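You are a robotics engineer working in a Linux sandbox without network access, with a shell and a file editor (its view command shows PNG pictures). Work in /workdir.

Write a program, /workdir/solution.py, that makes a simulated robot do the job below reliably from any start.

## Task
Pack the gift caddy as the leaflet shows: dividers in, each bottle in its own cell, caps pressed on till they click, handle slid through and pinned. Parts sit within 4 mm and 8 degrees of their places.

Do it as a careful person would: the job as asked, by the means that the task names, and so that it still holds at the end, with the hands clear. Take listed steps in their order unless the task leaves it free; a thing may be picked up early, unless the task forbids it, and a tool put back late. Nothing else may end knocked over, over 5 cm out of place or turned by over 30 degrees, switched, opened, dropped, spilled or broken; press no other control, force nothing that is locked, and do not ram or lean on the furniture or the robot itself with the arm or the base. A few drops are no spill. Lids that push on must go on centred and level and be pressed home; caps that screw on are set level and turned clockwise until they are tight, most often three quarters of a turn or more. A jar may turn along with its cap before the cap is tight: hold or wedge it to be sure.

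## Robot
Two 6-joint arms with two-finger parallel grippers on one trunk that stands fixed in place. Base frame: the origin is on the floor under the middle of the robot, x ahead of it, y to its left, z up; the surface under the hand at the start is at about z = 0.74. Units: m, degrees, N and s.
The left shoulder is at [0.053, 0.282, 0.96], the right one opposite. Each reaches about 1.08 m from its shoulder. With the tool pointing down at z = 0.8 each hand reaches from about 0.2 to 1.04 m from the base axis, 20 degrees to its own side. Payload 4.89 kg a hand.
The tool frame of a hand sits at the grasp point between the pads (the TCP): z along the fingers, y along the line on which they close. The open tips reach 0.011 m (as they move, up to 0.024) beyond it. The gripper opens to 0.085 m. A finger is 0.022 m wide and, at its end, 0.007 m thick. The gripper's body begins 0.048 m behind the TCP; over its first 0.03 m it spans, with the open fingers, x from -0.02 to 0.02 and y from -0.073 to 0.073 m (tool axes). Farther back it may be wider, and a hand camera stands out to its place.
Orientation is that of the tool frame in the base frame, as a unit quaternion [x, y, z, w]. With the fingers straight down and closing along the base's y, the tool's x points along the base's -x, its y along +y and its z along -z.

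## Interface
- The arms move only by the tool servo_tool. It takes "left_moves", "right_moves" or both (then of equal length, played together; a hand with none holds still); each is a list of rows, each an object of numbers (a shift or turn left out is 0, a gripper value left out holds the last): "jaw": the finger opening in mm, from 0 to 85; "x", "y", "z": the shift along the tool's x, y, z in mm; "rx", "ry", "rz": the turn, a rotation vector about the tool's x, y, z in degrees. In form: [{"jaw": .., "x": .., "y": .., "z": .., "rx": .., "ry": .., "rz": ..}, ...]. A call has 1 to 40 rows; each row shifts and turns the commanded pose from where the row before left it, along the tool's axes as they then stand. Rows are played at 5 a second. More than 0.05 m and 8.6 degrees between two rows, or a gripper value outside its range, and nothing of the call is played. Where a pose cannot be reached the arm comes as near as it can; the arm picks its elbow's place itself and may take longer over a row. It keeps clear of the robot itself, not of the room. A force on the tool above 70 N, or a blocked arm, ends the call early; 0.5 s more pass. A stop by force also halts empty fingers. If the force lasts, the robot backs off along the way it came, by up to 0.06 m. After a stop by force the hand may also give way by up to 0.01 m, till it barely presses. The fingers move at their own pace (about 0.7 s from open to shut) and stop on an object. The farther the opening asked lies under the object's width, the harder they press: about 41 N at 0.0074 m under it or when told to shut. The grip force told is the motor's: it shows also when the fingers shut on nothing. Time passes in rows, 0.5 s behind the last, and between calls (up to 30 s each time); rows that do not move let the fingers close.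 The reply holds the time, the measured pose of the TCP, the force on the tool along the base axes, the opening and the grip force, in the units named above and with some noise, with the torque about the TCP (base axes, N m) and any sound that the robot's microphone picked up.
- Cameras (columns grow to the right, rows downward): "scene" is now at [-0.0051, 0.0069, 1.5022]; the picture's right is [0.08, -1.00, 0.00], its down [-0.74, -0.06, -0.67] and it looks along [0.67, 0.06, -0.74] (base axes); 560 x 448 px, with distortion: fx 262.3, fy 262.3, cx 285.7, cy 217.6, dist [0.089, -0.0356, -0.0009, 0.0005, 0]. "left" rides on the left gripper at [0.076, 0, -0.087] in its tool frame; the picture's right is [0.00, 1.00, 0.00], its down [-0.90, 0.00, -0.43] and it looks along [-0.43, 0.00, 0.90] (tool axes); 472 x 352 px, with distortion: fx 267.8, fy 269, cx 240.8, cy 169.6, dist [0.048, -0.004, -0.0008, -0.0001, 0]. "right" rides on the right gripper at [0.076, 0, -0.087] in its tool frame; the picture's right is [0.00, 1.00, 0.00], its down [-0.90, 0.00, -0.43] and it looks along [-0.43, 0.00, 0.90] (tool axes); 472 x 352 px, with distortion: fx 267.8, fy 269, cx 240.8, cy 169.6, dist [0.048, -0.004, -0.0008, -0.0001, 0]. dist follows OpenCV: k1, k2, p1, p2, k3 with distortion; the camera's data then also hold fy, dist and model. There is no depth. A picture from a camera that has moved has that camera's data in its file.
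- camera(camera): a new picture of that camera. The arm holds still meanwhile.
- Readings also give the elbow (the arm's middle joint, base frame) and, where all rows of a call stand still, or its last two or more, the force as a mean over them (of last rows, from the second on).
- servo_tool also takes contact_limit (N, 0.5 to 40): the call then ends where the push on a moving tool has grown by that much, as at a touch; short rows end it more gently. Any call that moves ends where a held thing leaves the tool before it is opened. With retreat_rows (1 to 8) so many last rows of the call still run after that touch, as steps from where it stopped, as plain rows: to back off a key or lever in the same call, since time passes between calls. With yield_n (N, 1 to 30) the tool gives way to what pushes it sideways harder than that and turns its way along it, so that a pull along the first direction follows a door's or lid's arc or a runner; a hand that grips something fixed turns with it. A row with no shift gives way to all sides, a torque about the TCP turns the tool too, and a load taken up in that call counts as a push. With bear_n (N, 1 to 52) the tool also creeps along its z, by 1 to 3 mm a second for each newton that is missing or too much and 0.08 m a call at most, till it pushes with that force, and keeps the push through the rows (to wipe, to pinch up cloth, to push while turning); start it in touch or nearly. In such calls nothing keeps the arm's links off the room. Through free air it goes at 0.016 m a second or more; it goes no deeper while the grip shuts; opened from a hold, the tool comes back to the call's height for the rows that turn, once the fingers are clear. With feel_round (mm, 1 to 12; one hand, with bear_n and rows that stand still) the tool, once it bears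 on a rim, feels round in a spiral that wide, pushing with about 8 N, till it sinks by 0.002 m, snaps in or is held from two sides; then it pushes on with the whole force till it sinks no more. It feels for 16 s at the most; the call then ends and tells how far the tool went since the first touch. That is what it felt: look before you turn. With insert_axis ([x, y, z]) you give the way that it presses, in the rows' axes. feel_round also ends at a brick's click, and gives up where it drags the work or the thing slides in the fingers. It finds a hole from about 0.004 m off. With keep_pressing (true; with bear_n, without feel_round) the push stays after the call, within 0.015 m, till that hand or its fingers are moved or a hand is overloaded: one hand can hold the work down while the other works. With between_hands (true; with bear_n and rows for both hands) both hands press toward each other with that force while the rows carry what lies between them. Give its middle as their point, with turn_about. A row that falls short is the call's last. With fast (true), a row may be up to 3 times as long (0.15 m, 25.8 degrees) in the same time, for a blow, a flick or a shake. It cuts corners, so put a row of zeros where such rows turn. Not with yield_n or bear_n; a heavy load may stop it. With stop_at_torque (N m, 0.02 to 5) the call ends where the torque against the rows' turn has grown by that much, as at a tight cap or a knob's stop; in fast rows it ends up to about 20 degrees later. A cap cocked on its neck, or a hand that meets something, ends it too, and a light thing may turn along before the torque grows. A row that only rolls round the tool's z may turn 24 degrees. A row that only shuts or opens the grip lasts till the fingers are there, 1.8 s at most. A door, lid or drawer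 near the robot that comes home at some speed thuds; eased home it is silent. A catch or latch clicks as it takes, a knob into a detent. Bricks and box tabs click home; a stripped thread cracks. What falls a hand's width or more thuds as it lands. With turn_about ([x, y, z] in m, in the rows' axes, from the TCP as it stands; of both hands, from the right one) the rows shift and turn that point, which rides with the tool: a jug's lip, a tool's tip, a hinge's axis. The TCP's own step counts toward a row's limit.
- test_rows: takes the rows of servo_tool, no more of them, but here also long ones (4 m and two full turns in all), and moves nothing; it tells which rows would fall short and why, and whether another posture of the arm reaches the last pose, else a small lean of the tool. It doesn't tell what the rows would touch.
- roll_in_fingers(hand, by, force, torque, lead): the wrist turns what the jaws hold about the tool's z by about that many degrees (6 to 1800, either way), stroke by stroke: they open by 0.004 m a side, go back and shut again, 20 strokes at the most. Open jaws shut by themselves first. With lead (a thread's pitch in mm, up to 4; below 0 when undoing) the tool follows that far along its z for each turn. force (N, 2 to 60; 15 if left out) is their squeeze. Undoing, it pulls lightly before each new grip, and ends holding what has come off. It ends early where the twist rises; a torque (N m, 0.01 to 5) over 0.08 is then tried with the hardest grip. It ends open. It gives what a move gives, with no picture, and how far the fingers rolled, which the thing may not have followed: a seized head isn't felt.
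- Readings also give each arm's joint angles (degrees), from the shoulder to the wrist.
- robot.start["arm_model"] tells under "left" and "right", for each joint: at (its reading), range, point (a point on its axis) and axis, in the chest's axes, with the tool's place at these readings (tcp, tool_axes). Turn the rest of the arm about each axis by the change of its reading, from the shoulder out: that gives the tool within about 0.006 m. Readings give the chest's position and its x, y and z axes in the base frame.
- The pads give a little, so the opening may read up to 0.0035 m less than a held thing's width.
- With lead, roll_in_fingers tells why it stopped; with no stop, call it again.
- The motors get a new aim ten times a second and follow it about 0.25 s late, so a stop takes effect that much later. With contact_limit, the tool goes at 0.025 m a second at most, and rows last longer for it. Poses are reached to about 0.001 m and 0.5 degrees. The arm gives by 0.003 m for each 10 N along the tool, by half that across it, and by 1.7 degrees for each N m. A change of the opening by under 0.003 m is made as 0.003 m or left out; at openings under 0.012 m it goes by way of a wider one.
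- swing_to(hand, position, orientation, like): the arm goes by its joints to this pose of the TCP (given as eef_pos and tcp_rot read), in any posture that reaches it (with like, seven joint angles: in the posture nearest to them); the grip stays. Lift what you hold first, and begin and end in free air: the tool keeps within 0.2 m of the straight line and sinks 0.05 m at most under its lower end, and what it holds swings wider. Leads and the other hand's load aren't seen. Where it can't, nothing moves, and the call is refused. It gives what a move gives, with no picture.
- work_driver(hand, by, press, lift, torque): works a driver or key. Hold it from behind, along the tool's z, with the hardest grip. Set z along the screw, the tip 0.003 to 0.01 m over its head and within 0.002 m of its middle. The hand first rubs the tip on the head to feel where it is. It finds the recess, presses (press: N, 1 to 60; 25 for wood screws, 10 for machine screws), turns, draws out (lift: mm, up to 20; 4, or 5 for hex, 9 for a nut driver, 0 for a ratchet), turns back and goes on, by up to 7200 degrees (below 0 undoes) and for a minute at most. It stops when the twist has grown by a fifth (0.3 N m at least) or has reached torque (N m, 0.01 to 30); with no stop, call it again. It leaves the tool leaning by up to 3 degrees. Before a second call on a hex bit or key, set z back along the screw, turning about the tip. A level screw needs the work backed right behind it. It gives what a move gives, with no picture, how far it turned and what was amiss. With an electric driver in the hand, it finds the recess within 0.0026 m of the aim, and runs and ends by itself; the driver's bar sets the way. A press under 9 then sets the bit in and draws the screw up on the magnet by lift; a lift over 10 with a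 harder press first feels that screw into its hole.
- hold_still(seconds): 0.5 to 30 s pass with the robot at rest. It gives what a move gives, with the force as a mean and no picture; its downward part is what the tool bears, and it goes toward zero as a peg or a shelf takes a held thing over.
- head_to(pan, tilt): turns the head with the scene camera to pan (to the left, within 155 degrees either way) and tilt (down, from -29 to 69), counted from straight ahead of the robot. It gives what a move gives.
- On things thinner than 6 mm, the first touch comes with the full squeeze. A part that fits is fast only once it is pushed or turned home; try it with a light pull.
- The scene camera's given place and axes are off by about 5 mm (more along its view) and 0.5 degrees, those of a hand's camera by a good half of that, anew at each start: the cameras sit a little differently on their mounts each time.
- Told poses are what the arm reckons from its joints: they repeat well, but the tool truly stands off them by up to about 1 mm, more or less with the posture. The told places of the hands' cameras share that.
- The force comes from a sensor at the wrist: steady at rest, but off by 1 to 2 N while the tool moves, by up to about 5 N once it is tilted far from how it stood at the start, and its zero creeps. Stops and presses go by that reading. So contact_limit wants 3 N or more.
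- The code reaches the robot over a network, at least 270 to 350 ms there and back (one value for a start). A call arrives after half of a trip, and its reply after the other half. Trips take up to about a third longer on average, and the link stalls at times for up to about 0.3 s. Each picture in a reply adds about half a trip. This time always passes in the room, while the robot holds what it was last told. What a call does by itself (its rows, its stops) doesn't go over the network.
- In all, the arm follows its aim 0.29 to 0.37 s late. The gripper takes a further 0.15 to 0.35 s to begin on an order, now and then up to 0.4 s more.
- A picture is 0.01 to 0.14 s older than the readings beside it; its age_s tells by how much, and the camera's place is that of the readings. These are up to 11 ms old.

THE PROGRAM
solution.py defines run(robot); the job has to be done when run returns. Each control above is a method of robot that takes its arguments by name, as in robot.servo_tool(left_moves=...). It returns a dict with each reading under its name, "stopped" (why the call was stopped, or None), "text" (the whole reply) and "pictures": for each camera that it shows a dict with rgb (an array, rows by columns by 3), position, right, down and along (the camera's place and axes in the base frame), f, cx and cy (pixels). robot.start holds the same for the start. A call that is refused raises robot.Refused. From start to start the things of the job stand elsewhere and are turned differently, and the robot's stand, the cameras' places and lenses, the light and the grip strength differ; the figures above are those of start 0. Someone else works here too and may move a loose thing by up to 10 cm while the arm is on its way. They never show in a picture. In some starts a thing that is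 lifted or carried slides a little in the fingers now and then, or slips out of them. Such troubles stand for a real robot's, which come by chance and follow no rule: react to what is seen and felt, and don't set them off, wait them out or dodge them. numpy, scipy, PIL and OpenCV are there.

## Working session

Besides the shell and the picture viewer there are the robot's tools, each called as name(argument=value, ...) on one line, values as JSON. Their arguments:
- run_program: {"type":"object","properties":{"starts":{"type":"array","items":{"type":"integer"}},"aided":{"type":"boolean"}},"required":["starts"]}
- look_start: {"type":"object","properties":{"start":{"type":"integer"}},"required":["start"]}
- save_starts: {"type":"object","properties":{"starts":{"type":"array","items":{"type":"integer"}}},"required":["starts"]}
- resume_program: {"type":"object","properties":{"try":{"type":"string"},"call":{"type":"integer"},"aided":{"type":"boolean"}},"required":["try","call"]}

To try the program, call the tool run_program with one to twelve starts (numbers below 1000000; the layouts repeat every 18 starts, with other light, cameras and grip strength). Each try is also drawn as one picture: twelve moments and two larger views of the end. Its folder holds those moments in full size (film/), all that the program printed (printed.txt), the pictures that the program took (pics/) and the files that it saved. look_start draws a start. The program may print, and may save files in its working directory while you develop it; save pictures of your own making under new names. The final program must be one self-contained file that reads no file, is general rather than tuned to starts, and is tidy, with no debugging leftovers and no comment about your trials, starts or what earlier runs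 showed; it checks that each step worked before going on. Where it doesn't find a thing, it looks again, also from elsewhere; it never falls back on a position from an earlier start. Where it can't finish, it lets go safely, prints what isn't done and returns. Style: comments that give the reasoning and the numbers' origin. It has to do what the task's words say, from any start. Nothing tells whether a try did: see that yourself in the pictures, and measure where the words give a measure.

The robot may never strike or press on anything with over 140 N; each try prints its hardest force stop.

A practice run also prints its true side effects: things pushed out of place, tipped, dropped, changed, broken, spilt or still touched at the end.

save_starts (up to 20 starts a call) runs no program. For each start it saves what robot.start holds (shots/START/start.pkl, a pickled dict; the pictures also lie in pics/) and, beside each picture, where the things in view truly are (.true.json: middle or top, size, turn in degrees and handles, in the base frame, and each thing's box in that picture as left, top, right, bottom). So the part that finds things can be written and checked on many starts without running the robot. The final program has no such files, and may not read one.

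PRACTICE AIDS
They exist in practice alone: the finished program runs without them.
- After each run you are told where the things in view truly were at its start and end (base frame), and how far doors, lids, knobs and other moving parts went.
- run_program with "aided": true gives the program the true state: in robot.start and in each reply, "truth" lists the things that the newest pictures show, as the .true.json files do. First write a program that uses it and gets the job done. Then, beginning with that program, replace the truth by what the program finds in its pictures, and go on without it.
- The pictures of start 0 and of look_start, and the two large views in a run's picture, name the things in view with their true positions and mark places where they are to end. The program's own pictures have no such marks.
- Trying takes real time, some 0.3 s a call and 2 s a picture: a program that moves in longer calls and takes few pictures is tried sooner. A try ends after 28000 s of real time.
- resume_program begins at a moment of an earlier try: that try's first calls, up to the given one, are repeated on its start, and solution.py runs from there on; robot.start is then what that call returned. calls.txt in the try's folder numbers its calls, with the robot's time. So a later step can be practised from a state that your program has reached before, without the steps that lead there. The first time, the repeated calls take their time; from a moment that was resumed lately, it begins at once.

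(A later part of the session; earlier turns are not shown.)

```bash
cd /workdir; cat src/10_geometry.py src/20_arm.py src/25_shapes.py
```

```text
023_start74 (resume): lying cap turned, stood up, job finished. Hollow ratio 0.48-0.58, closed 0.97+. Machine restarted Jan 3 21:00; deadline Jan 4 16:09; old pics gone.
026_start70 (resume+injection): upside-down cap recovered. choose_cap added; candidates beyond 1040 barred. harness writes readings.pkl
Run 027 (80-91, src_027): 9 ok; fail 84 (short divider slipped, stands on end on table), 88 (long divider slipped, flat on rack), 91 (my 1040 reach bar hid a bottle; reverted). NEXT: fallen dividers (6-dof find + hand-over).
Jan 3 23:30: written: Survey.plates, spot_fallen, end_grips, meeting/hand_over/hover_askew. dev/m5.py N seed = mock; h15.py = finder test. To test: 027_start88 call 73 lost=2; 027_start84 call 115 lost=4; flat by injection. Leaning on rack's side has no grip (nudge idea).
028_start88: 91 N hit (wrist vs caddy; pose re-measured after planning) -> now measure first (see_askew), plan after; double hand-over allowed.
import contextlib
import dataclasses
import functools
import itertools
import math

import cv2
import numpy as np
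from scipy import ndimage
from scipy.linalg import block_diag
from scipy.optimize import differential_evolution, linear_sum_assignment
from scipy.spatial import ConvexHull
from scipy.spatial.distance import cdist
from scipy.spatial.transform import Rotation

# ---------------------------------------------------------------------------
# Frames.  Lengths are in mm and angles in degrees throughout; a pose is a
# 4 x 4 matrix.
# ---------------------------------------------------------------------------

TABLE = 740.0  # height of the table top, from the robot's data sheet


def shift(x=0.0, y=0.0, z=0.0):
    pose = np.eye(4)
    pose[:3, 3] = x, y, z
    return pose


def turn(x=0.0, y=0.0, z=0.0):
    """The pose that turns by this rotation vector."""
    pose = np.eye(4)
    pose[:3, :3] = cv2.Rodrigues(np.radians([x, y, z], dtype=float))[0]
    return pose


def nudge(six):
    """The pose of a shift (first three numbers) and a turn (last three)."""
    return shift(*six[:3]) @ turn(*six[3:])


def inverse(pose):
    return np.linalg.inv(pose)


def place(pose, points):
    return np.asarray(points, float) @ pose[:3, :3].T + pose[:3, 3]


def rotvec(pose):
    return Rotation.from_matrix(pose[:3, :3]).as_rotvec(degrees=True)


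def gap(a, b):
    """How far two poses lie apart: (distance, angle)."""
    step = inverse(a) @ b
    return np.linalg.norm(step[:3, 3]), np.linalg.norm(rotvec(step))


def heading(pose):
    return math.degrees(math.atan2(pose[1, 0], pose[0, 0]))


def wrap(angle):
    return (angle + 180.0) % 360.0 - 180.0


def unit(vectors):
    return vectors / np.maximum(np.linalg.norm(vectors, axis=-1, keepdims=True), 1e-9)


def on_table(x, y, yaw=0.0, height=0.0):
    return shift(x, y, TABLE + height) @ turn(z=yaw)


def raised(pose, height):
    return shift(z=height) @ pose


def drawn_back(tool, way):
    """The tool moved so far upward as it can without moving across its jaws."""
    return shift(*(way * unit((0.0, 0.0, 1.0) - tool[2, 1] * tool[:3, 1]))) @ tool


def pointing_down(yaw=0.0, lean=0.0):
    """Tool attitude: fingers down, the camera on the side opposite to `yaw`.

    A positive lean swings the hand about its closing line so that the camera
    rises and comes over the fingertips.
    """
    return turn(z=yaw) @ turn(y=180.0 + lean)


def mean_pose(poses):
    pose = shift(*np.mean(poses, axis=0)[:3, 3])
    pose[:3, :3] = Rotation.from_matrix(np.array(poses)[:, :3, :3]).mean().as_matrix()
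    return pose


class Failed(Exception):
    """A step that did not work; the text says which and why."""


# ---------------------------------------------------------------------------
# The arms
# ---------------------------------------------------------------------------

class Kinematics:
    """Reach of one arm, from the joint axes that the robot tells at the start."""

    def __init__(self, start, name):
        model = start["arm_model"][name]
        chest = shift(*np.multiply(start["chest position"], 1000.0))
        chest[:3, :3] = np.transpose(start["chest axes"])
        # One of the seven listed joints is a placeholder without an axis.
        self.used = [i for i, axis in enumerate(model["axis"]) if any(axis)]
        self.zero = np.array(model["at"])[self.used]
        self.axes = unit(np.array(model["axis"])[self.used]) @ chest[:3, :3].T
        self.points = place(chest, np.array(model["point"])[self.used] * 1000.0)
        tool = shift(*np.multiply(model["tcp"], 1000.0))
        tool[:3, :3] = Rotation.from_matrix(np.transpose(model["tool_axes"])).as_matrix()
        self.tool = chest @ tool
        self.low, self.high = np.array(model["range"])[self.used].T
        # Stay clear of the stretched elbow and of the straight wrist, where a
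        # small move of the tool needs a large one of the joints.
        self.low[2] = 8.0
        self.low[4], self.high[4] = 15.0, 165.0

    def forward(self, joints):
        pose, axes, points = np.eye(4), [], []
        for axis, point, angle in zip(self.axes, self.points, joints - self.zero):
            axes.append(pose[:3, :3] @ axis)
            points.append(place(pose, point))
            step = turn(*(axis * angle))
            step[:3, 3] = point - step[:3, :3] @ point
            pose = pose @ step
        return pose @ self.tool, np.array(axes), np.array(points)

    def solve(self, goal, joints):
        """Joint angles near `joints` that put the tool at `goal`, or None."""
        joints = np.array(joints, float)
        for _ in range(30):
            pose, axes, points = self.forward(joints)
            # A turn counts as the way that it moves a point 200 mm off.
            spin = cv2.Rodrigues(goal[:3, :3] @ pose[:3, :3].T)[0].ravel()
            error = np.r_[goal[:3, 3] - pose[:3, 3], 200.0 * spin]
            if np.linalg.norm(error) < 0.5:
                return joints
            jacobian = np.r_[np.cross(axes, pose[:3, 3] - points).T, 200.0 * axes.T]
            step = np.linalg.solve(jacobian.T @ jacobian + 25.0 * np.eye(6), jacobian.T @ error)
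            joints += np.degrees(step) * min(1.0, 0.5 / np.abs(step).max())
            joints[2] = max(joints[2], 2.0)
        return None

    def posture(self, goal):
        """Joint angles for the tool at `goal`, elbow up as at the start, or None."""
        roll = swing_and_roll(self.tool, goal)[1]
        joints = self.solve(goal @ turn(z=-roll), self.zero)
        if joints is not None:
            joints[5] = wrap(joints[5] + roll * np.sign(self.axes[5] @ self.tool[:3, 2]))
        return joints

    def margin(self, joints):
        """Degrees to the nearest joint limit (below 0: out of reach)."""
        return -90.0 if joints is None else min((joints - self.low).min(), (self.high - joints).min())

    def spine(self, joints):
        """Points along the middle of the arm, the wrist's eight last, and then of the hand."""
        tool, axes, points = self.forward(joints)
        # The upper arm runs beside the forearm's plane.
        elbow = points[2] + axes[1] * ((points[1] - points[2]) @ axes[1])
        # The wrist's last two axes meet 238 mm behind the TCP.
        corner, flange, tip = place(tool, [(0, 0, -238), (0, 0, -180), (0, 0, 0)])
        links = [np.linspace(a, b, count) for a, b, count in (
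            (points[1], elbow, 8), (points[2], points[3], 8), (points[3], points[4], 4), (points[4], corner, 4))]
        return np.concatenate(links), np.linspace(flange, tip, 5)


def swing_and_roll(a, b):
    """Split the turn from a to b: a swing of the z axis, and a roll about it."""
    cross = np.cross(a[:3, 2], b[:3, 2])
    swing = unit(cross) * math.degrees(math.atan2(np.linalg.norm(cross), a[:3, 2] @ b[:3, 2]))
    return swing, heading(inverse(turn(*swing) @ a) @ b)


def line(a, b, step, long_way=False):
    """Poses from a straight to b, `step` apart (a degree counts 4 mm), slower at both ends."""
    swing, roll = swing_and_roll(a, b)
    if long_way:
        roll -= math.copysign(360.0, roll)
    way = b[:3, 3] - a[:3, 3]
    length = max(np.linalg.norm(way), 4.0 * math.hypot(np.linalg.norm(swing), roll))
    count = max(math.ceil(length / step), 1)
    shares = np.minimum((np.arange(count + 1) + 0.5) / count, 1.0)
    return [shift(*(a[:3, 3] + share * way)) @ turn(*(swing * share)) @ shift(*-a[:3, 3]) @ a
            @ turn(z=roll * share) for share in shares]


def rows_through(start, poses):
    """Rows of servo_tool that lead from `start` through these poses."""
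    rows = []
    for pose in poses:
        step = inverse(start) @ pose
        values = np.r_[step[:3, 3], rotvec(step)]
        rows.append(dict(zip(("x", "y", "z", "rx", "ry", "rz"), map(float, values))))
        start = pose
    return rows


# ---------------------------------------------------------------------------
# Shapes.  The sizes were measured on close-up pictures of the parts.
# ---------------------------------------------------------------------------

class Shape:
    """A body made of convex solids, each given by its corners."""

    def __init__(self, *solids, spacing=2.0, opacity=1.0):
        self.solids = [np.array(corners, float) for corners in solids]
        self.hulls = [ConvexHull(corners) for corners in self.solids]
        self.planes = [np.unique(hull.equations.round(6), axis=0) for hull in self.hulls]
        self.corners = np.concatenate(self.solids + [np.zeros((0, 3))])
        self.spacing, self.opacity = spacing, opacity

    def distance(self, points, skip=None):
        """How far points lie outside the body (a little too short near its corners)."""
        return np.min([(points @ planes[:, :3].T + planes[:, 3]).max(1)
                       for k, planes in enumerate(self.planes) if k != skip]
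                      + [np.full(len(points), np.inf)], axis=0)

    def hides(self, eye, points, margin):
        """Which points lie behind the body, grown by `margin`, as seen from `eye`."""
        hidden = np.zeros(len(points), bool)
        for planes in self.planes:
            height = planes[:, :3] @ eye + planes[:, 3] - margin
            slope = (points - eye) @ planes[:, :3].T
            crossing = -height / np.where(slope == 0.0, 1e-9, slope)
            enters = np.where(slope < 0.0, crossing, 0.0).max(1)
            leaves = np.where(slope >= 0.0, crossing, 1.0).min(1)
            hidden |= np.maximum(enters, 0.0) < np.minimum(leaves, 1.0)
        return hidden

    def bounds(self):
        """The corners of the box round it, the lowest first and the highest last."""
        return np.array(box(*zip(self.corners.min(0), self.corners.max(0))))

    def edges(self):
        """Points along the edges: place, direction and the two faces' normals."""
        found = []
        for k, hull in enumerate(self.hulls):
            rows = []
            for face, (corners, neighbours) in enumerate(zip(hull.simplices, hull.neighbors)):
                for corner, other in enumerate(neighbours):
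                    first, second = hull.equations[[face, other], :3]
                    if other > face and first @ second < 1.0 - 1e-6:
                        a, b = hull.points[np.delete(corners, corner)]
                        count = math.ceil(np.linalg.norm(b - a) / self.spacing)
                        rows += [(a + (b - a) * (i + 0.5) / count, unit(b - a), first, second)
                                 for i in range(count)]
            rows = np.array(rows)
            # Where two solids join there is no edge to be seen.
            found.append(rows[self.distance(rows[:, 0], skip=k) > 0.2])
        return np.concatenate(found)

    def skin(self):
        """Points some 6 mm apart on the body, for measuring clearance."""
        points = np.r_[self.corners, self.edges[:, 0]]
        low, high = points.min(0), points.max(0)
        grid = np.stack(np.meshgrid(*[np.linspace(a, b, int((b - a) / 8.0) + 2)
                                      for a, b in zip(low, high)]), -1).reshape(-1, 3)
        points = np.r_[points, grid[np.abs(self.distance(grid) + 2.0) < 2.1]]
        return points[np.unique(np.round(points / 6.0), axis=0, return_index=True)[1]]


def apart(first, second):
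    """The gap between two bodies, each a (shape, pose)."""
    return first[0].distance(place(inverse(first[1]) @ second[1], second[0].skin)).min()


def box(xs, ys, zs):
    return list(itertools.product(xs, ys, zs))


def slab(outline, axis, span):
    """A flat outline, drawn out along `axis` (0, 1 or 2) over `span`."""
    return [np.insert(np.array(corner, float), axis, end) for corner in outline for end in span]


def lathe(*profile, sides=48):
    """A round solid about z through these (radius, z) pairs."""
    angles = np.linspace(0.0, 2.0 * np.pi, sides, endpoint=False)
    return [(r * np.cos(a), r * np.sin(a), z) for r, z in profile for a in angles]


def mirrored(outline):
    return [(side * u, v) for u, v in outline for side in (-1, 1)]


# The caddy stands on its origin, with the gables along x and the label on -y.
FLOOR, RIM, GABLE_IN, GABLE_OUT, GABLE_TOP, HOLE = 8.0, 58.0, 68.0, 78.0, 170.0, 152.0
CADDY = Shape(
    box((-68, 68), (-44.5, 44.5), (0, FLOOR)),
    *[box((-68, 68), (side * 44.5, side * 50.5), (0, RIM)) for side in (-1, 1)],
    *[slab(outline, 0, (end * GABLE_IN, end * GABLE_OUT)) for end in (-1, 1) for outline in (
        mirrored([(50.5, 0), (50.5, 66), (20, 143.4)]),
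        itertools.product((8.6, 20), (143.4, 160.6)),
        itertools.product((-8.6, -20), (143.4, 160.6)),
        mirrored([(20, 160.6), (20, 162), (17.5, 167), (12, GABLE_TOP)]))],
    spacing=3.0)

# Dividers stand on their origin and run along x.
DIVIDER_HEIGHT = 50.0
LONG_DIVIDER = Shape(
    box((-67, 67), (-2, 2), (0, 25)),
    *[box(xs, (-2, 2), (25, DIVIDER_HEIGHT)) for xs in ((-67, -25.5), (-20.5, 20.5), (25.5, 67))],
    spacing=1.5)
SHORT_DIVIDER = Shape(
    box((-44, 44), (-2, 2), (25, DIVIDER_HEIGHT)),
    *[box(xs, (-2, 2), (0, 25)) for xs in ((-44, -2.5), (2.5, 44))],
    spacing=1.5)

# The rack lies along x; its dividers stand 35 mm apart and 6 mm up.
RACK = Shape(box((-100, 100), (-58, 58), (0, 20)), spacing=4.0)
SLOTS = [shift(0, y, 6) for y in (35, 0, -35)]

BOTTLE_HEIGHT = 124.0
# The foot is clear glass and hardly shows; the rims of the label and the foil do.
BOTTLE = Shape(lathe((17, 0), (19.6, 11), (19.6, 76), (9, 100)), lathe((20, 11), (20, 72.5)),
               lathe((8.8, 100), (8.8, 119)), lathe((9.1, 119), (9.1, 121.8), (7.8, BOTTLE_HEIGHT)),
               opacity=0.6)
CAP_HEIGHT = 20.0
CAP = Shape(lathe((12.5, 0), (12.5, CAP_HEIGHT)), spacing=1.5)

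# The handle's origin is its middle; its tip points along +x.
HANDLE = Shape(box((-100, -77), (-16, 16), (-8, 8)),
               box((-77, 92.5), (-8, 8), (-8, 8)) + box((100,), (-5, 5), (-5, 5)))
PIN_HOLE = 84.5

# The pin's origin is its middle; its tip points along +x.
PIN = Shape(*[place(turn(y=90.0), lathe(*profile, sides=32)) for profile in (
    ((9, -26), (9, -11)), ((5, -11), (5, 4)), ((3, 4), (3, 22), (1.2, 26)))], spacing=1.0)


def reach_of_tips(jaw):
    """How far the fingertips reach past the TCP: 11 mm open, on 57 mm long links."""
    return 11.0 + math.sqrt(57.0 ** 2 - (jaw / 2 - 5.0) ** 2) - math.sqrt(57.0 ** 2 - 37.5 ** 2)


def pad(jaw, side):
    tip = reach_of_tips(jaw)
    corner = [(7.5 + 3.5 * math.cos(a), tip - 3.5 + 3.5 * math.sin(a)) for a in np.linspace(0, np.pi / 2, 4)]
    return slab(mirrored(corner + [(11, tip - 37.5)]), 1, (side * jaw / 2, side * (jaw / 2 + 7.0)))


@functools.lru_cache(maxsize=None)
def finger_shape(jaw):
    """The moving parts of a hand at this opening, in its tool frame."""
    half, tip = jaw / 2.0, reach_of_tips(jaw)
    knuckle = 63.0 + min(jaw, 60.0) / 6.0
    solids = []
    for side in (-1, 1):
        link = [(half, tip - 38), (half + 15, tip - 38), (half + 33, tip - 46),
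                (knuckle, -62), (knuckle, -80), (8, -85)]
        solids += [pad(jaw, side),
                   box((-8, 8), (side * (half + 7), side * (half + 13.5)), (tip - 38, tip - 6)),
                   [(x, side * y, z) for y, z in link for x in np.array([-1, 1]) * (14 if z > -40 else 19.5)]]
    return Shape(*solids, spacing=6.0)


@functools.lru_cache(maxsize=None)
def hand_shape(jaw):
    """A whole hand: fingers, palm, wrist, camera, its bracket and the box opposite."""
    return Shape(*finger_shape(jaw).solids,
                 slab(mirrored([(12, -48), (42, -82), (38, -105)]), 0, (-19.5, 19.5)),
                 lathe((38, -100), (38, -195), sides=12),
                 lathe((58, -195), (58, -300), sides=12),
                 slab([(62, -94), (82, -84), (100, -102), (78, -120)], 1, (-16, 16)),
                 slab([(36, -112), (36, -130), (72, -104), (72, -116)], 1, (-8, 8)),
                 box((-57, -28), (-18, 18), (-125, -83)), spacing=6.0)
```

```bash
cd /workdir && cat src/30_camera.py src/40_survey.py
```

```text
# ---------------------------------------------------------------------------
# Pictures
# ---------------------------------------------------------------------------

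TABLE_COLOUR = np.array([120.0, 142.0, 160.0])  # the table's blue under neutral light
GAMMA = 2.2


def ramp(values, zero, one):
    return np.clip((values - zero) / (one - zero), 0.0, 1.0)


def sample(image, pixels):
    """Values of an image at these pixels, which may have any leading shape."""
    flat = pixels.reshape(-1, 2).astype(np.float32)
    padded = np.resize(flat, (-(-len(flat) // 1024), 1024, 2))
    values = cv2.remap(image, padded, None, cv2.INTER_LINEAR, borderMode=cv2.BORDER_REPLICATE)
    return values.reshape(-1, *image.shape[2:])[:len(flat)].reshape(pixels.shape[:-1] + image.shape[2:])


def told_pose(picture):
    pose = shift(*np.multiply(picture["position"], 1000.0))
    axes = np.transpose([picture["right"], picture["down"], picture["along"]])
    pose[:3, :3] = Rotation.from_matrix(axes).as_matrix()
    return pose


class View:
    """One picture, taken from `pose`.  `hands` lists the (shape, pose) of the hands."""

    def __init__(self, picture, pose, gains=(1.0, 1.0, 1.0), hands=()):
        self.rgb = picture["rgb"]
        self.colour = (self.rgb * np.array(gains)).astype(np.float32)
        self.light = (self.colour / 255.0) ** GAMMA
        self.pose = pose
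        self.hands = list(hands)
        self.matrix = np.array([[picture["f"], 0.0, picture["cx"]],
                                [0.0, picture.get("fy", picture["f"]), picture["cy"]],
                                [0.0, 0.0, 1.0]])
        self.dist = np.array(picture.get("dist", np.zeros(5)), float)

    @property
    def eye(self):
        return self.pose[:3, 3]

    def project(self, points):
        """Pixels of base-frame points; those behind the camera go far outside."""
        local = (np.asarray(points, float) - self.eye) @ self.pose[:3, :3]
        depth = np.maximum(local[..., 2], 1.0)
        x, y = local[..., 0] / depth, local[..., 1] / depth
        k1, k2, p1, p2, k3 = self.dist
        r2 = np.minimum(x * x + y * y, 2.0)
        gain = 1.0 + r2 * (k1 + r2 * (k2 + r2 * k3))
        u = x * gain + 2 * p1 * x * y + p2 * (r2 + 2 * x * x)
        v = y * gain + 2 * p2 * x * y + p1 * (r2 + 2 * y * y)
        pixels = np.stack([u, v], -1) * self.matrix[[0, 1], [0, 1]] + self.matrix[:2, 2]
        return np.where(local[..., 2:] > 1.0, np.clip(pixels, -2e3, 2e3), -2e3)

    def covers(self, pixels, border=3.0):
        size = np.array(self.rgb.shape[1::-1]) - 1.0
        return ((pixels > border) & (pixels < size - border)).all(-1)

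    def sees(self, points, others=()):
        """Which points are in the picture and not behind a hand or one of `others`."""
        seen = self.covers(self.project(points))
        for shape, pose in self.hands + list(others):
            back = inverse(pose)
            seen[seen] = ~shape.hides(place(back, self.eye), place(back, points[seen]), 1.0)
        return seen

    def table(self):
        """For each pixel, from 0 to 1, how much it looks like the table, lit or shaded."""
        logs = np.log((cv2.GaussianBlur(self.colour, (0, 0), 0.7) + 2.0) / TABLE_COLOUR)
        red, green, blue = np.moveaxis(logs, -1, 0)
        # The bare table stays within -0.1 and +0.15 of its mean blueness; white
        # paper lies at -0.29 and the vinegar's blue label beyond +0.8.
        return (ramp(blue - red, -0.21, -0.13) * ramp(blue - red, 0.55, 0.35)
                * ramp(np.abs(green - (red + blue) / 2), 0.14, 0.08)
                * ramp(green, -1.15, -0.85)).astype(np.float32)

    def wood(self):
        """The same for the dividers' dark, reddish wood; the rack's is yellowish even in the shade."""
        red, green, blue = np.moveaxis(np.log(cv2.GaussianBlur(self.colour, (0, 0), 0.7) + 5.0), -1, 0)
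        return (ramp(np.exp(green), 135.0, 115.0) * ramp(red - green, -0.02, 0.06)
                * ramp(red + blue - 2.0 * green, -0.1, 0.0)).astype(np.float32)

    def clear_of(self, others=()):
        """1 for each pixel that neither a hand nor one of `others` covers, else 0."""
        mask = np.ones(self.rgb.shape[:2], np.float32)
        for shape, pose in self.hands + list(others):
            for corners in shape.solids:
                pixels = self.project(place(pose, corners))
                pixels = pixels[np.abs(pixels).max(1) < 2e3]
                if len(pixels) > 2 and self.covers(pixels, -60.0).any():
                    cv2.fillConvexPoly(mask, cv2.convexHull(np.rint(pixels).astype(np.int32)), 0.0)
        return cv2.erode(mask, np.ones((5, 5)))


def white_balance(views):
    """Gains for red, green and blue that give the table its known colour."""
    spots = np.array(box(range(550, 900, 10), range(-300, 500, 10), (TABLE,)))
    colours = []
    for view in views:
        pixels = view.project(spots)
        colours.append(sample(view.rgb, pixels[view.covers(pixels)]))
    colours = np.concatenate(colours).astype(float)
    colours = colours[colours.sum(1) > 200.0]
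    # The table is the bluest thing that covers much of this patch.
    blueness = colours[:, 2] / (colours[:, 0] + 1.0)
    return TABLE_COLOUR / np.median(colours[blueness > 0.85 * np.percentile(blueness, 75)], axis=0)


class Outline:
    """The edges of a shape that a view should show, and the picture across them."""

    STEP = 0.25  # pixels between the samples across an edge

    def __init__(self, shape, pose, view, others, reach, moves):
        points, along, first, second = np.moveaxis(shape.edges, 1, 0)
        eye = place(inverse(pose), view.eye)
        sight = unit(eye - points)
        facing = np.array([(first * sight).sum(1), (second * sight).sum(1)])
        rim = (facing.min(0) <= 0.0) & (facing.max(0) > 0.0)
        crease = (facing.min(0) > 0.1) & ((first * second).sum(1) < 0.6)
        keep = np.flatnonzero(rim | crease)
        keep = keep[~shape.hides(eye, points[keep] + 0.5 * sight[keep], -0.05)]
        keep = keep[view.sees(place(pose, points[keep]), others)]
        self.view, self.points, self.rim = view, points[keep], rim[keep]
        self.pixels = view.project(place(pose, self.points))
        tangent = unit(view.project(place(pose, self.points + 0.1 * along[keep])) - self.pixels)
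        outward = view.project(place(pose, self.points + 0.1 * (first + second)[keep])) - self.pixels
        self.normal = tangent[:, ::-1] * (1.0, -1.0)
        self.normal *= np.where((self.normal * outward).sum(1) < 0.0, -1.0, 1.0)[:, None]
        # Pixels that each edge point goes outward with each of the small `moves`.
        self.slopes = np.transpose([self.moved(pose @ move) for move in moves])
        if len(keep):
            self._read(tangent, reach, shape.opacity)

    def moved(self, pose):
        return ((self.view.project(place(pose, self.points)) - self.pixels) * self.normal).sum(1)

    def _read(self, tangent, reach, opacity):
        self.offsets = np.arange(-reach, reach + self.STEP / 2, self.STEP)
        across = self.pixels[:, None] + self.offsets[:, None] * self.normal[:, None]
        # The lens blurs light, not pixel values: in light an edge is steepest
        # at its true place, however soft the picture is.
        light = np.mean([sample(self.view.light, across + side * tangent[:, None])
                         for side in (-0.8, 0.0, 0.8)], axis=0)
        change = ndimage.gaussian_filter1d(light, 0.7 / self.STEP, axis=1, order=1, mode="nearest")
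        self.contrast = np.linalg.norm(change, axis=2) / self.STEP
        levels = 255.0 * self.contrast / (GAMMA * (light.mean(2) + 0.003) ** (1.0 - 1.0 / GAMMA))
        # No part has the table's colour, so it can only lie outside a rim, or behind glass.
        inside = opacity * sample(self.view.table, across - 2.0 * self.normal[:, None])
        outside = opacity * sample(self.view.table, across + 2.0 * self.normal[:, None])
        fits = (1.0 - inside) * np.where(self.rim[:, None], 0.7 + 0.3 * outside, 0.7 * (1.0 - outside))
        middle = self.contrast[:, 1:-1]
        peak = np.pad((middle > self.contrast[:, :-2]) & (middle >= self.contrast[:, 2:]), ((0, 0), (1, 1)))
        # Grain and wood figure change by up to 3 levels a pixel, edges by 8 and more.
        self.strength = peak * fits * ramp(levels, 2.0, 12.0)

    def nearest(self, expected, within):
        """Where the picture's best edge near `expected` lies, and how sure it is."""
        score = self.strength * np.exp(-0.5 * ((self.offsets - expected[:, None]) / within) ** 2)
        rows, best = np.arange(len(score)), np.clip(score.argmax(1), 1, len(self.offsets) - 2)
        a, b, c = (self.contrast[rows, best + k] for k in (-1, 0, 1))
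        vertex = np.clip(0.5 * (a - c) / np.minimum(a - 2.0 * b + c, -1e-6), -0.5, 0.5)
        return self.offsets[best] + vertex * self.STEP, self.strength[rows, best]


class Fit:
    """A shape laid onto its edges in one or more views.

    `slack` tells how far it may be shifted along and turned about each of its own
    axes, or those of `frame` (0: not at all).  `share` is the part of the expected
    edges that were found, `count` their number, `spread` the doubt that remains.
    """

    def __init__(self, shape, pose, views, slack, others=(), frame=None):
        frame = np.eye(4) if frame is None else inverse(pose) @ frame
        back = inverse(frame)
        self.pose, self.share, self.count = pose, 0.0, 0
        self.slack = np.array(slack, float)
        self.spread = self.slack.copy()
        moves = [frame @ nudge(step) @ back for step in 0.001 * np.diag(self.slack)]
        for searching in (True, False, False):
            outlines = [Outline(shape, self.pose, view, others, 40.0 if searching else 5.0, moves)
                        for view in views]
            self.outlines = [outline for outline in outlines if len(outline.points)]
            self.expected = sum(len(outline.points) for outline in self.outlines)
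            if self.expected < 12:
                self.share, self.count = 0.0, 0
                return
            for outline in self.outlines:
                outline.slopes *= 1000.0
            slopes = np.concatenate([outline.slopes for outline in self.outlines])
            gone = back @ inverse(pose) @ self.pose @ frame
            step = self._search(slopes) if searching else self._refine(slopes, gone)
            self.pose = self.pose @ frame @ nudge(step * self.slack) @ back

    def _search(self, slopes):
        """Try poses all over the slack, then ever closer round the best one."""
        strength = np.concatenate([outline.strength for outline in self.outlines])
        some = np.linspace(0, len(slopes) - 1, min(len(slopes), 400)).astype(int)
        slopes, strength = slopes[some], strength[some]
        free = np.count_nonzero(self.slack)
        trials = np.random.default_rng(0).uniform(-1.0, 1.0, (2500, 6)) * (self.slack > 0)
        best, span, middle = np.zeros(6), 1.0, strength.shape[1] // 2
        for _ in range(4):
            pitch = span * np.sqrt((slopes ** 2).sum(1).mean()) / len(trials) ** (1.0 / free)
            width = max(0.7, pitch) / Outline.STEP
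            soft = ndimage.gaussian_filter1d(strength, width, axis=1, mode="constant") * width * 2.5
            steps = np.clip(np.r_[[best], best + span * trials], -1.0, 1.0)
            columns = np.clip(np.rint(steps @ slopes.T / Outline.STEP).astype(int) + middle, 0, 2 * middle)
            best = steps[np.minimum(soft, 1.0)[np.arange(len(some)), columns].sum(1).argmax()]
            span *= 0.45
        return best

    def _refine(self, slopes, gone):
        """Least squares on the nearest edges; stray ones lose their weight."""
        # Glare makes a thing look up to 0.4 pixels thicker or thinner all round.
        # Each view gets an unknown for that, or it would be read as distance.
        slopes = np.c_[slopes, block_diag(*[0.4 * outline.rim[:, None] for outline in self.outlines])]
        step, prior = np.zeros((2, slopes.shape[1]))
        prior[:6] = np.r_[gone[:3, 3], rotvec(gone)] / np.maximum(self.slack, 1e-9) * (self.slack > 0)
        ends = np.cumsum([len(outline.points) for outline in self.outlines])
        for within in (1.5, 1.0, 0.7, 0.7):
            found, sure = np.concatenate([outline.nearest(expected, within) for outline, expected
                                          in zip(self.outlines, np.split(slopes @ step, ends))], axis=1)
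            miss = found - slopes @ step
            weight = sure * np.maximum(1.0 - (miss / (2.0 * within)) ** 2, 0.0) ** 2
            # What the picture leaves open stays near the first guess.
            normal = slopes.T @ (weight[:, None] * slopes) + np.eye(len(step))
            step = np.linalg.solve(normal, slopes.T @ (weight * found) - prior)
        self.hits = (np.abs(found - slopes @ step) < 1.0) & (sure > 0.1)
        self.share, self.count = self.hits.mean(), int(self.hits.sum())
        self.spread = np.sqrt(np.diag(np.linalg.inv(normal)))[:6] * self.slack
        return step[:6]


def find_mount(pictures, told):
    """Where a hand camera truly sits in its tool frame, from pictures with the jaws open.

    The told place is some millimetres off.  The fingers are the one thing that
    stands still in these pictures, so their mean shows them on a smooth ground.
    """
    edges = []
    for side in (-1, 1):
        for a, b in (((-10.75, 42.55, -23), (-10.75, 42.55, 5)),    # the rubber's far edge
                     ((-7, 42.55, 11), (6.5, 42.55, 11)),           # its tip
                     ((11, 44.3, -25), (11, 44.3, 5)),              # between rubber and grey plate
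                     ((11, 49.3, -25), (11, 49.3, -4)),             # the plate's back
                     ((11, 44.8, -26.2), (11, 48.6, -26.2))):       # and its root
            a, b = np.multiply((a, b), (1, side, 1))
            edges += [(point, unit(b - a), (0.6, 0, -0.8), (-0.6, 0, 0.8))
                      for point in np.linspace(a, b, int(np.linalg.norm(b - a)) + 2)]
    marks = Shape()
    marks.edges = np.array(edges)
    view = View(dict(pictures[0], rgb=np.mean([picture["rgb"] for picture in pictures], axis=0)), told)
    view.table = np.zeros(view.rgb.shape[:2], np.float32)
    # The long edges fit anywhere along the fingers, so the search begins at several places there.
    # A wide search may settle a few pixels beside the edges; a narrow one sets that right.
    fits = [Fit(marks, shift(z=z), [view], (11, 11, 5, 1, 1, 1)) for z in range(-15, 16, 3)]
    fit = max((Fit(marks, rough.pose, [view], (3, 3, 3, 1, 1, 1)) for rough in fits), key=lambda fit: fit.share)
    if fit.share < 0.8:
        raise Failed("a hand camera does not see its own fingers")
    return inverse(fit.pose) @ told


# ---------------------------------------------------------------------------
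# Finding the things on the table
# ---------------------------------------------------------------------------

def nearest_views(views, pose, count):
    return sorted(views, key=lambda view: np.linalg.norm(view.eye - pose[:3, 3]))[:count]


class Survey:
    """What stands on the table, carved out of several views.

    A spot is empty if the bare table is seen through it from somewhere.  What no
    view carves away is solid, or was not seen.
    """

    CELL = 3.0
    CORNER = np.array([330.0, -540.0])  # the mapped patch covers what the hands can reach
    SIZE = (280, 430)
    LEVELS = (3.0, 9.0, 45.0, 82.0, 110.0, 160.0)  # foot, small parts, label, shoulder, neck, gable

    def __init__(self, views):
        self.views = views
        self.spots = self.CORNER + self.CELL * np.moveaxis(np.indices(self.SIZE), 0, -1)
        self.solid = {}
        # Glints and the rims of the blue label have the table's colour too, but in
        # thin streaks.  They are wiped out, or they would bore through the bottles.
        bares = [cv2.erode(cv2.morphologyEx(view.table * view.clear_of(), cv2.MORPH_OPEN, np.ones((5, 5))),
                           np.ones((2, 2))) for view in views]
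        for level in self.LEVELS:
            empty = np.zeros(self.SIZE, np.float32)
            for view, bare in zip(views, bares):
                pixels = view.project(self.layer(level))
                empty += sample(bare, pixels + 0.5) * view.covers(pixels)
            self.solid[level] = ramp(empty, min(1.6, 0.4 * len(views)), 0.3).astype(np.float32)

    def layer(self, level):
        return np.dstack([self.spots, np.full(self.SIZE, TABLE + level)])

    def best_views(self, pose, others, count=5):
        """The nearest views in which nothing hides this place."""
        return nearest_views([view for view in self.views if view.sees(pose[None, :3, 3], others)[0]], pose, count)

    @classmethod
    def cells(cls, points):
        return np.rint((points[..., :2] - cls.CORNER) / cls.CELL).astype(np.int32)

    @classmethod
    def footprint(cls, shape, pose, margin=0.0):
        """The cells under a shape, and within `margin` of them."""
        outline = cv2.convexHull(cls.cells(place(pose, shape.corners))[:, ::-1].copy())
        mask = cv2.fillConvexPoly(np.zeros(cls.SIZE, np.uint8), outline, 1)
        return cv2.dilate(mask, np.ones((3, 3)), iterations=round(margin / cls.CELL)) > 0

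    def known(self, taken, margin):
        """The cells under the things that are known, and within `margin` of them."""
        return np.any([np.zeros(self.SIZE, bool)] + [self.footprint(*body, margin) for body in taken], axis=0)

    def top(self, taken):
        """The cells that are table top: seen bare, or under or just behind a known thing."""
        bare = (self.solid[self.LEVELS[0]] < 0.5) | self.known(taken, 9.0)
        return ndimage.binary_fill_holes(ndimage.binary_opening(bare, iterations=3))

    def candidates(self, shape, rest, yaws, taken, small):
        """(score, place) for a shape lying as `rest`, the likeliest first: solid inside, empty round it."""
        corners = place(rest, shape.corners)
        half = int(np.hypot(*corners[:, :2].T).max() / self.CELL) + 6
        patch = self.CELL * (np.moveaxis(np.indices((2 * half + 1,) * 2), 0, -1) - half)
        # A known thing, with the shade at its foot, counts neither for nor against.
        unknown, masks = ~self.known(taken, 9.0), []
        for level in self.LEVELS:
            points = np.dstack([patch, np.full(patch.shape[:2], level)]).reshape(-1, 3)
            distance = shape.distance(place(inverse(rest), points)).reshape(patch.shape[:2])
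            inside = ndimage.binary_fill_holes(distance < 0.0)
            if inside.any():
                ring = ~inside & (distance > 3.0) & (distance < 12.0)
                masks.append((self.solid[level] * unknown, np.float32(inside / inside.sum() - ring / ring.sum())))
        best, best_yaw = np.full(self.SIZE, -1.0), np.zeros(self.SIZE)
        for yaw in yaws:
            spin = cv2.getRotationMatrix2D((half, half), yaw, 1.0)
            score = np.mean([cv2.filter2D(solid, -1, cv2.warpAffine(kernel, spin, kernel.shape))
                             for solid, kernel in masks], axis=0)
            best_yaw[score > best] = yaw
            best = np.maximum(best, score)
        # The leaflet's print has edges enough to pass for any small part.
        barred = self.known(taken, 3.0) | (small & next(self.bulk(taken)))
        # Near the patch's border, the ring round a place is not all there to be judged.
        barred |= np.pad(np.zeros(np.subtract(self.SIZE, 20), bool), 10, constant_values=True)
        peaks = np.argwhere((best == ndimage.maximum_filter(best, 7)) & (best > 0.15) & ~barred)
        return [(best[cell], on_table(*self.spots[cell], best_yaw[cell]))
                for cell in sorted(map(tuple, peaks), key=lambda cell: -best[cell])]

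    def plates(self, length, taken):
        """Middles, tilted in any way, at which a divider covers dark wood in all views and has none round it."""
        masks = [view.clear_of([body for body in taken if body[0] is not RACK]) for view in self.views]

        def wood(points):
            votes, count = 0.0, 1.0
            for view, mask in zip(self.views, masks):
                pixels = view.project(points)
                seen = sample(mask, pixels) * view.covers(pixels)
                votes, count = votes + seen * sample(view.wood, pixels), count + seen
            return (votes / count) ** 2

        # Probes lie 4 mm within its outline and 4 mm without.
        ring = np.array([point for point in box(np.linspace(-1, 1, 7), (0,), np.linspace(-1, 1, 5))
                         if np.abs(point).max() == 1.0])
        probes = np.concatenate([ring * (length / 2 + out, 0, DIVIDER_HEIGHT / 2 + out) for out in (-4, 4)])
        weights = np.repeat((1.0, -0.5), len(ring)) / len(ring)

        def misfit(trials, volume):
            points = Rotation.from_rotvec(trials[3:].T).as_matrix() @ probes.T + trials[:3].T[..., None]
            return -ndimage.map_coordinates(volume, np.moveaxis(points, 1, 0) / self.CELL, order=1) @ weights

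        # However it has fallen, it reaches down to the table or to the top of the rack.
        traces = ndimage.gaussian_filter((wood(self.layer(4.0)) + wood(self.layer(24.0))) * self.top(taken), 6.0)
        peaks = np.argwhere((traces == ndimage.maximum_filter(traces, 31)) & (traces > 0.03))
        for cell in sorted(map(tuple, peaks), key=lambda cell: -traces[cell])[:3]:
            corner = np.r_[self.spots[cell] - 120.0, TABLE - 9.0]
            volume = wood(corner + self.CELL * np.moveaxis(np.indices((80, 80, 54)), 0, -1))
            best = differential_evolution(misfit, [(60, 180), (60, 180), (10, 80)] + [(-2, 2)] * 3, (volume,),
                                          "rand1bin", 400, 25, tol=0.002, recombination=0.9, seed=0,
                                          polish=False, updating="deferred", vectorized=True)
            note("  plate", round(traces[cell], 2), round(best.fun, 2), best.nit, corner + best.x[:3])  #dev
            yield nudge(np.r_[corner + best.x[:3], np.degrees(best.x[3:])])

    def bulk(self, taken):
        """Level by level, the cells of the large things at the back of the table: leaflet, carton, board."""
        solid = (self.solid[self.LEVELS[0]] > 0.5) & (self.spots[..., 0] > 750.0) & ~self.known(taken, 12.0)
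        # What stays unseen behind a bottle is narrower than 70 mm.
        disc = cv2.getStructuringElement(cv2.MORPH_ELLIPSE, (23, 23))
        for level in self.LEVELS[1:]:
            solid = cv2.morphologyEx(np.uint8(solid & (self.solid[level] > 0.5)), cv2.MORPH_OPEN, disc) > 0
            yield solid

    def backdrop(self, taken):
        """Points on those large things."""
        points, below = [np.zeros((0, 3))], 0.0
        for solid, top in zip(self.bulk(taken), self.LEVELS[2:] + (310.0,)):
            rim = self.spots[solid & ~ndimage.binary_erosion(solid, border_value=1)][::3]
            points += [np.c_[rim, np.full(len(rim), TABLE + z)] for z in np.arange(below, top, 12.0)]
            below = top
        return np.concatenate(points)
```

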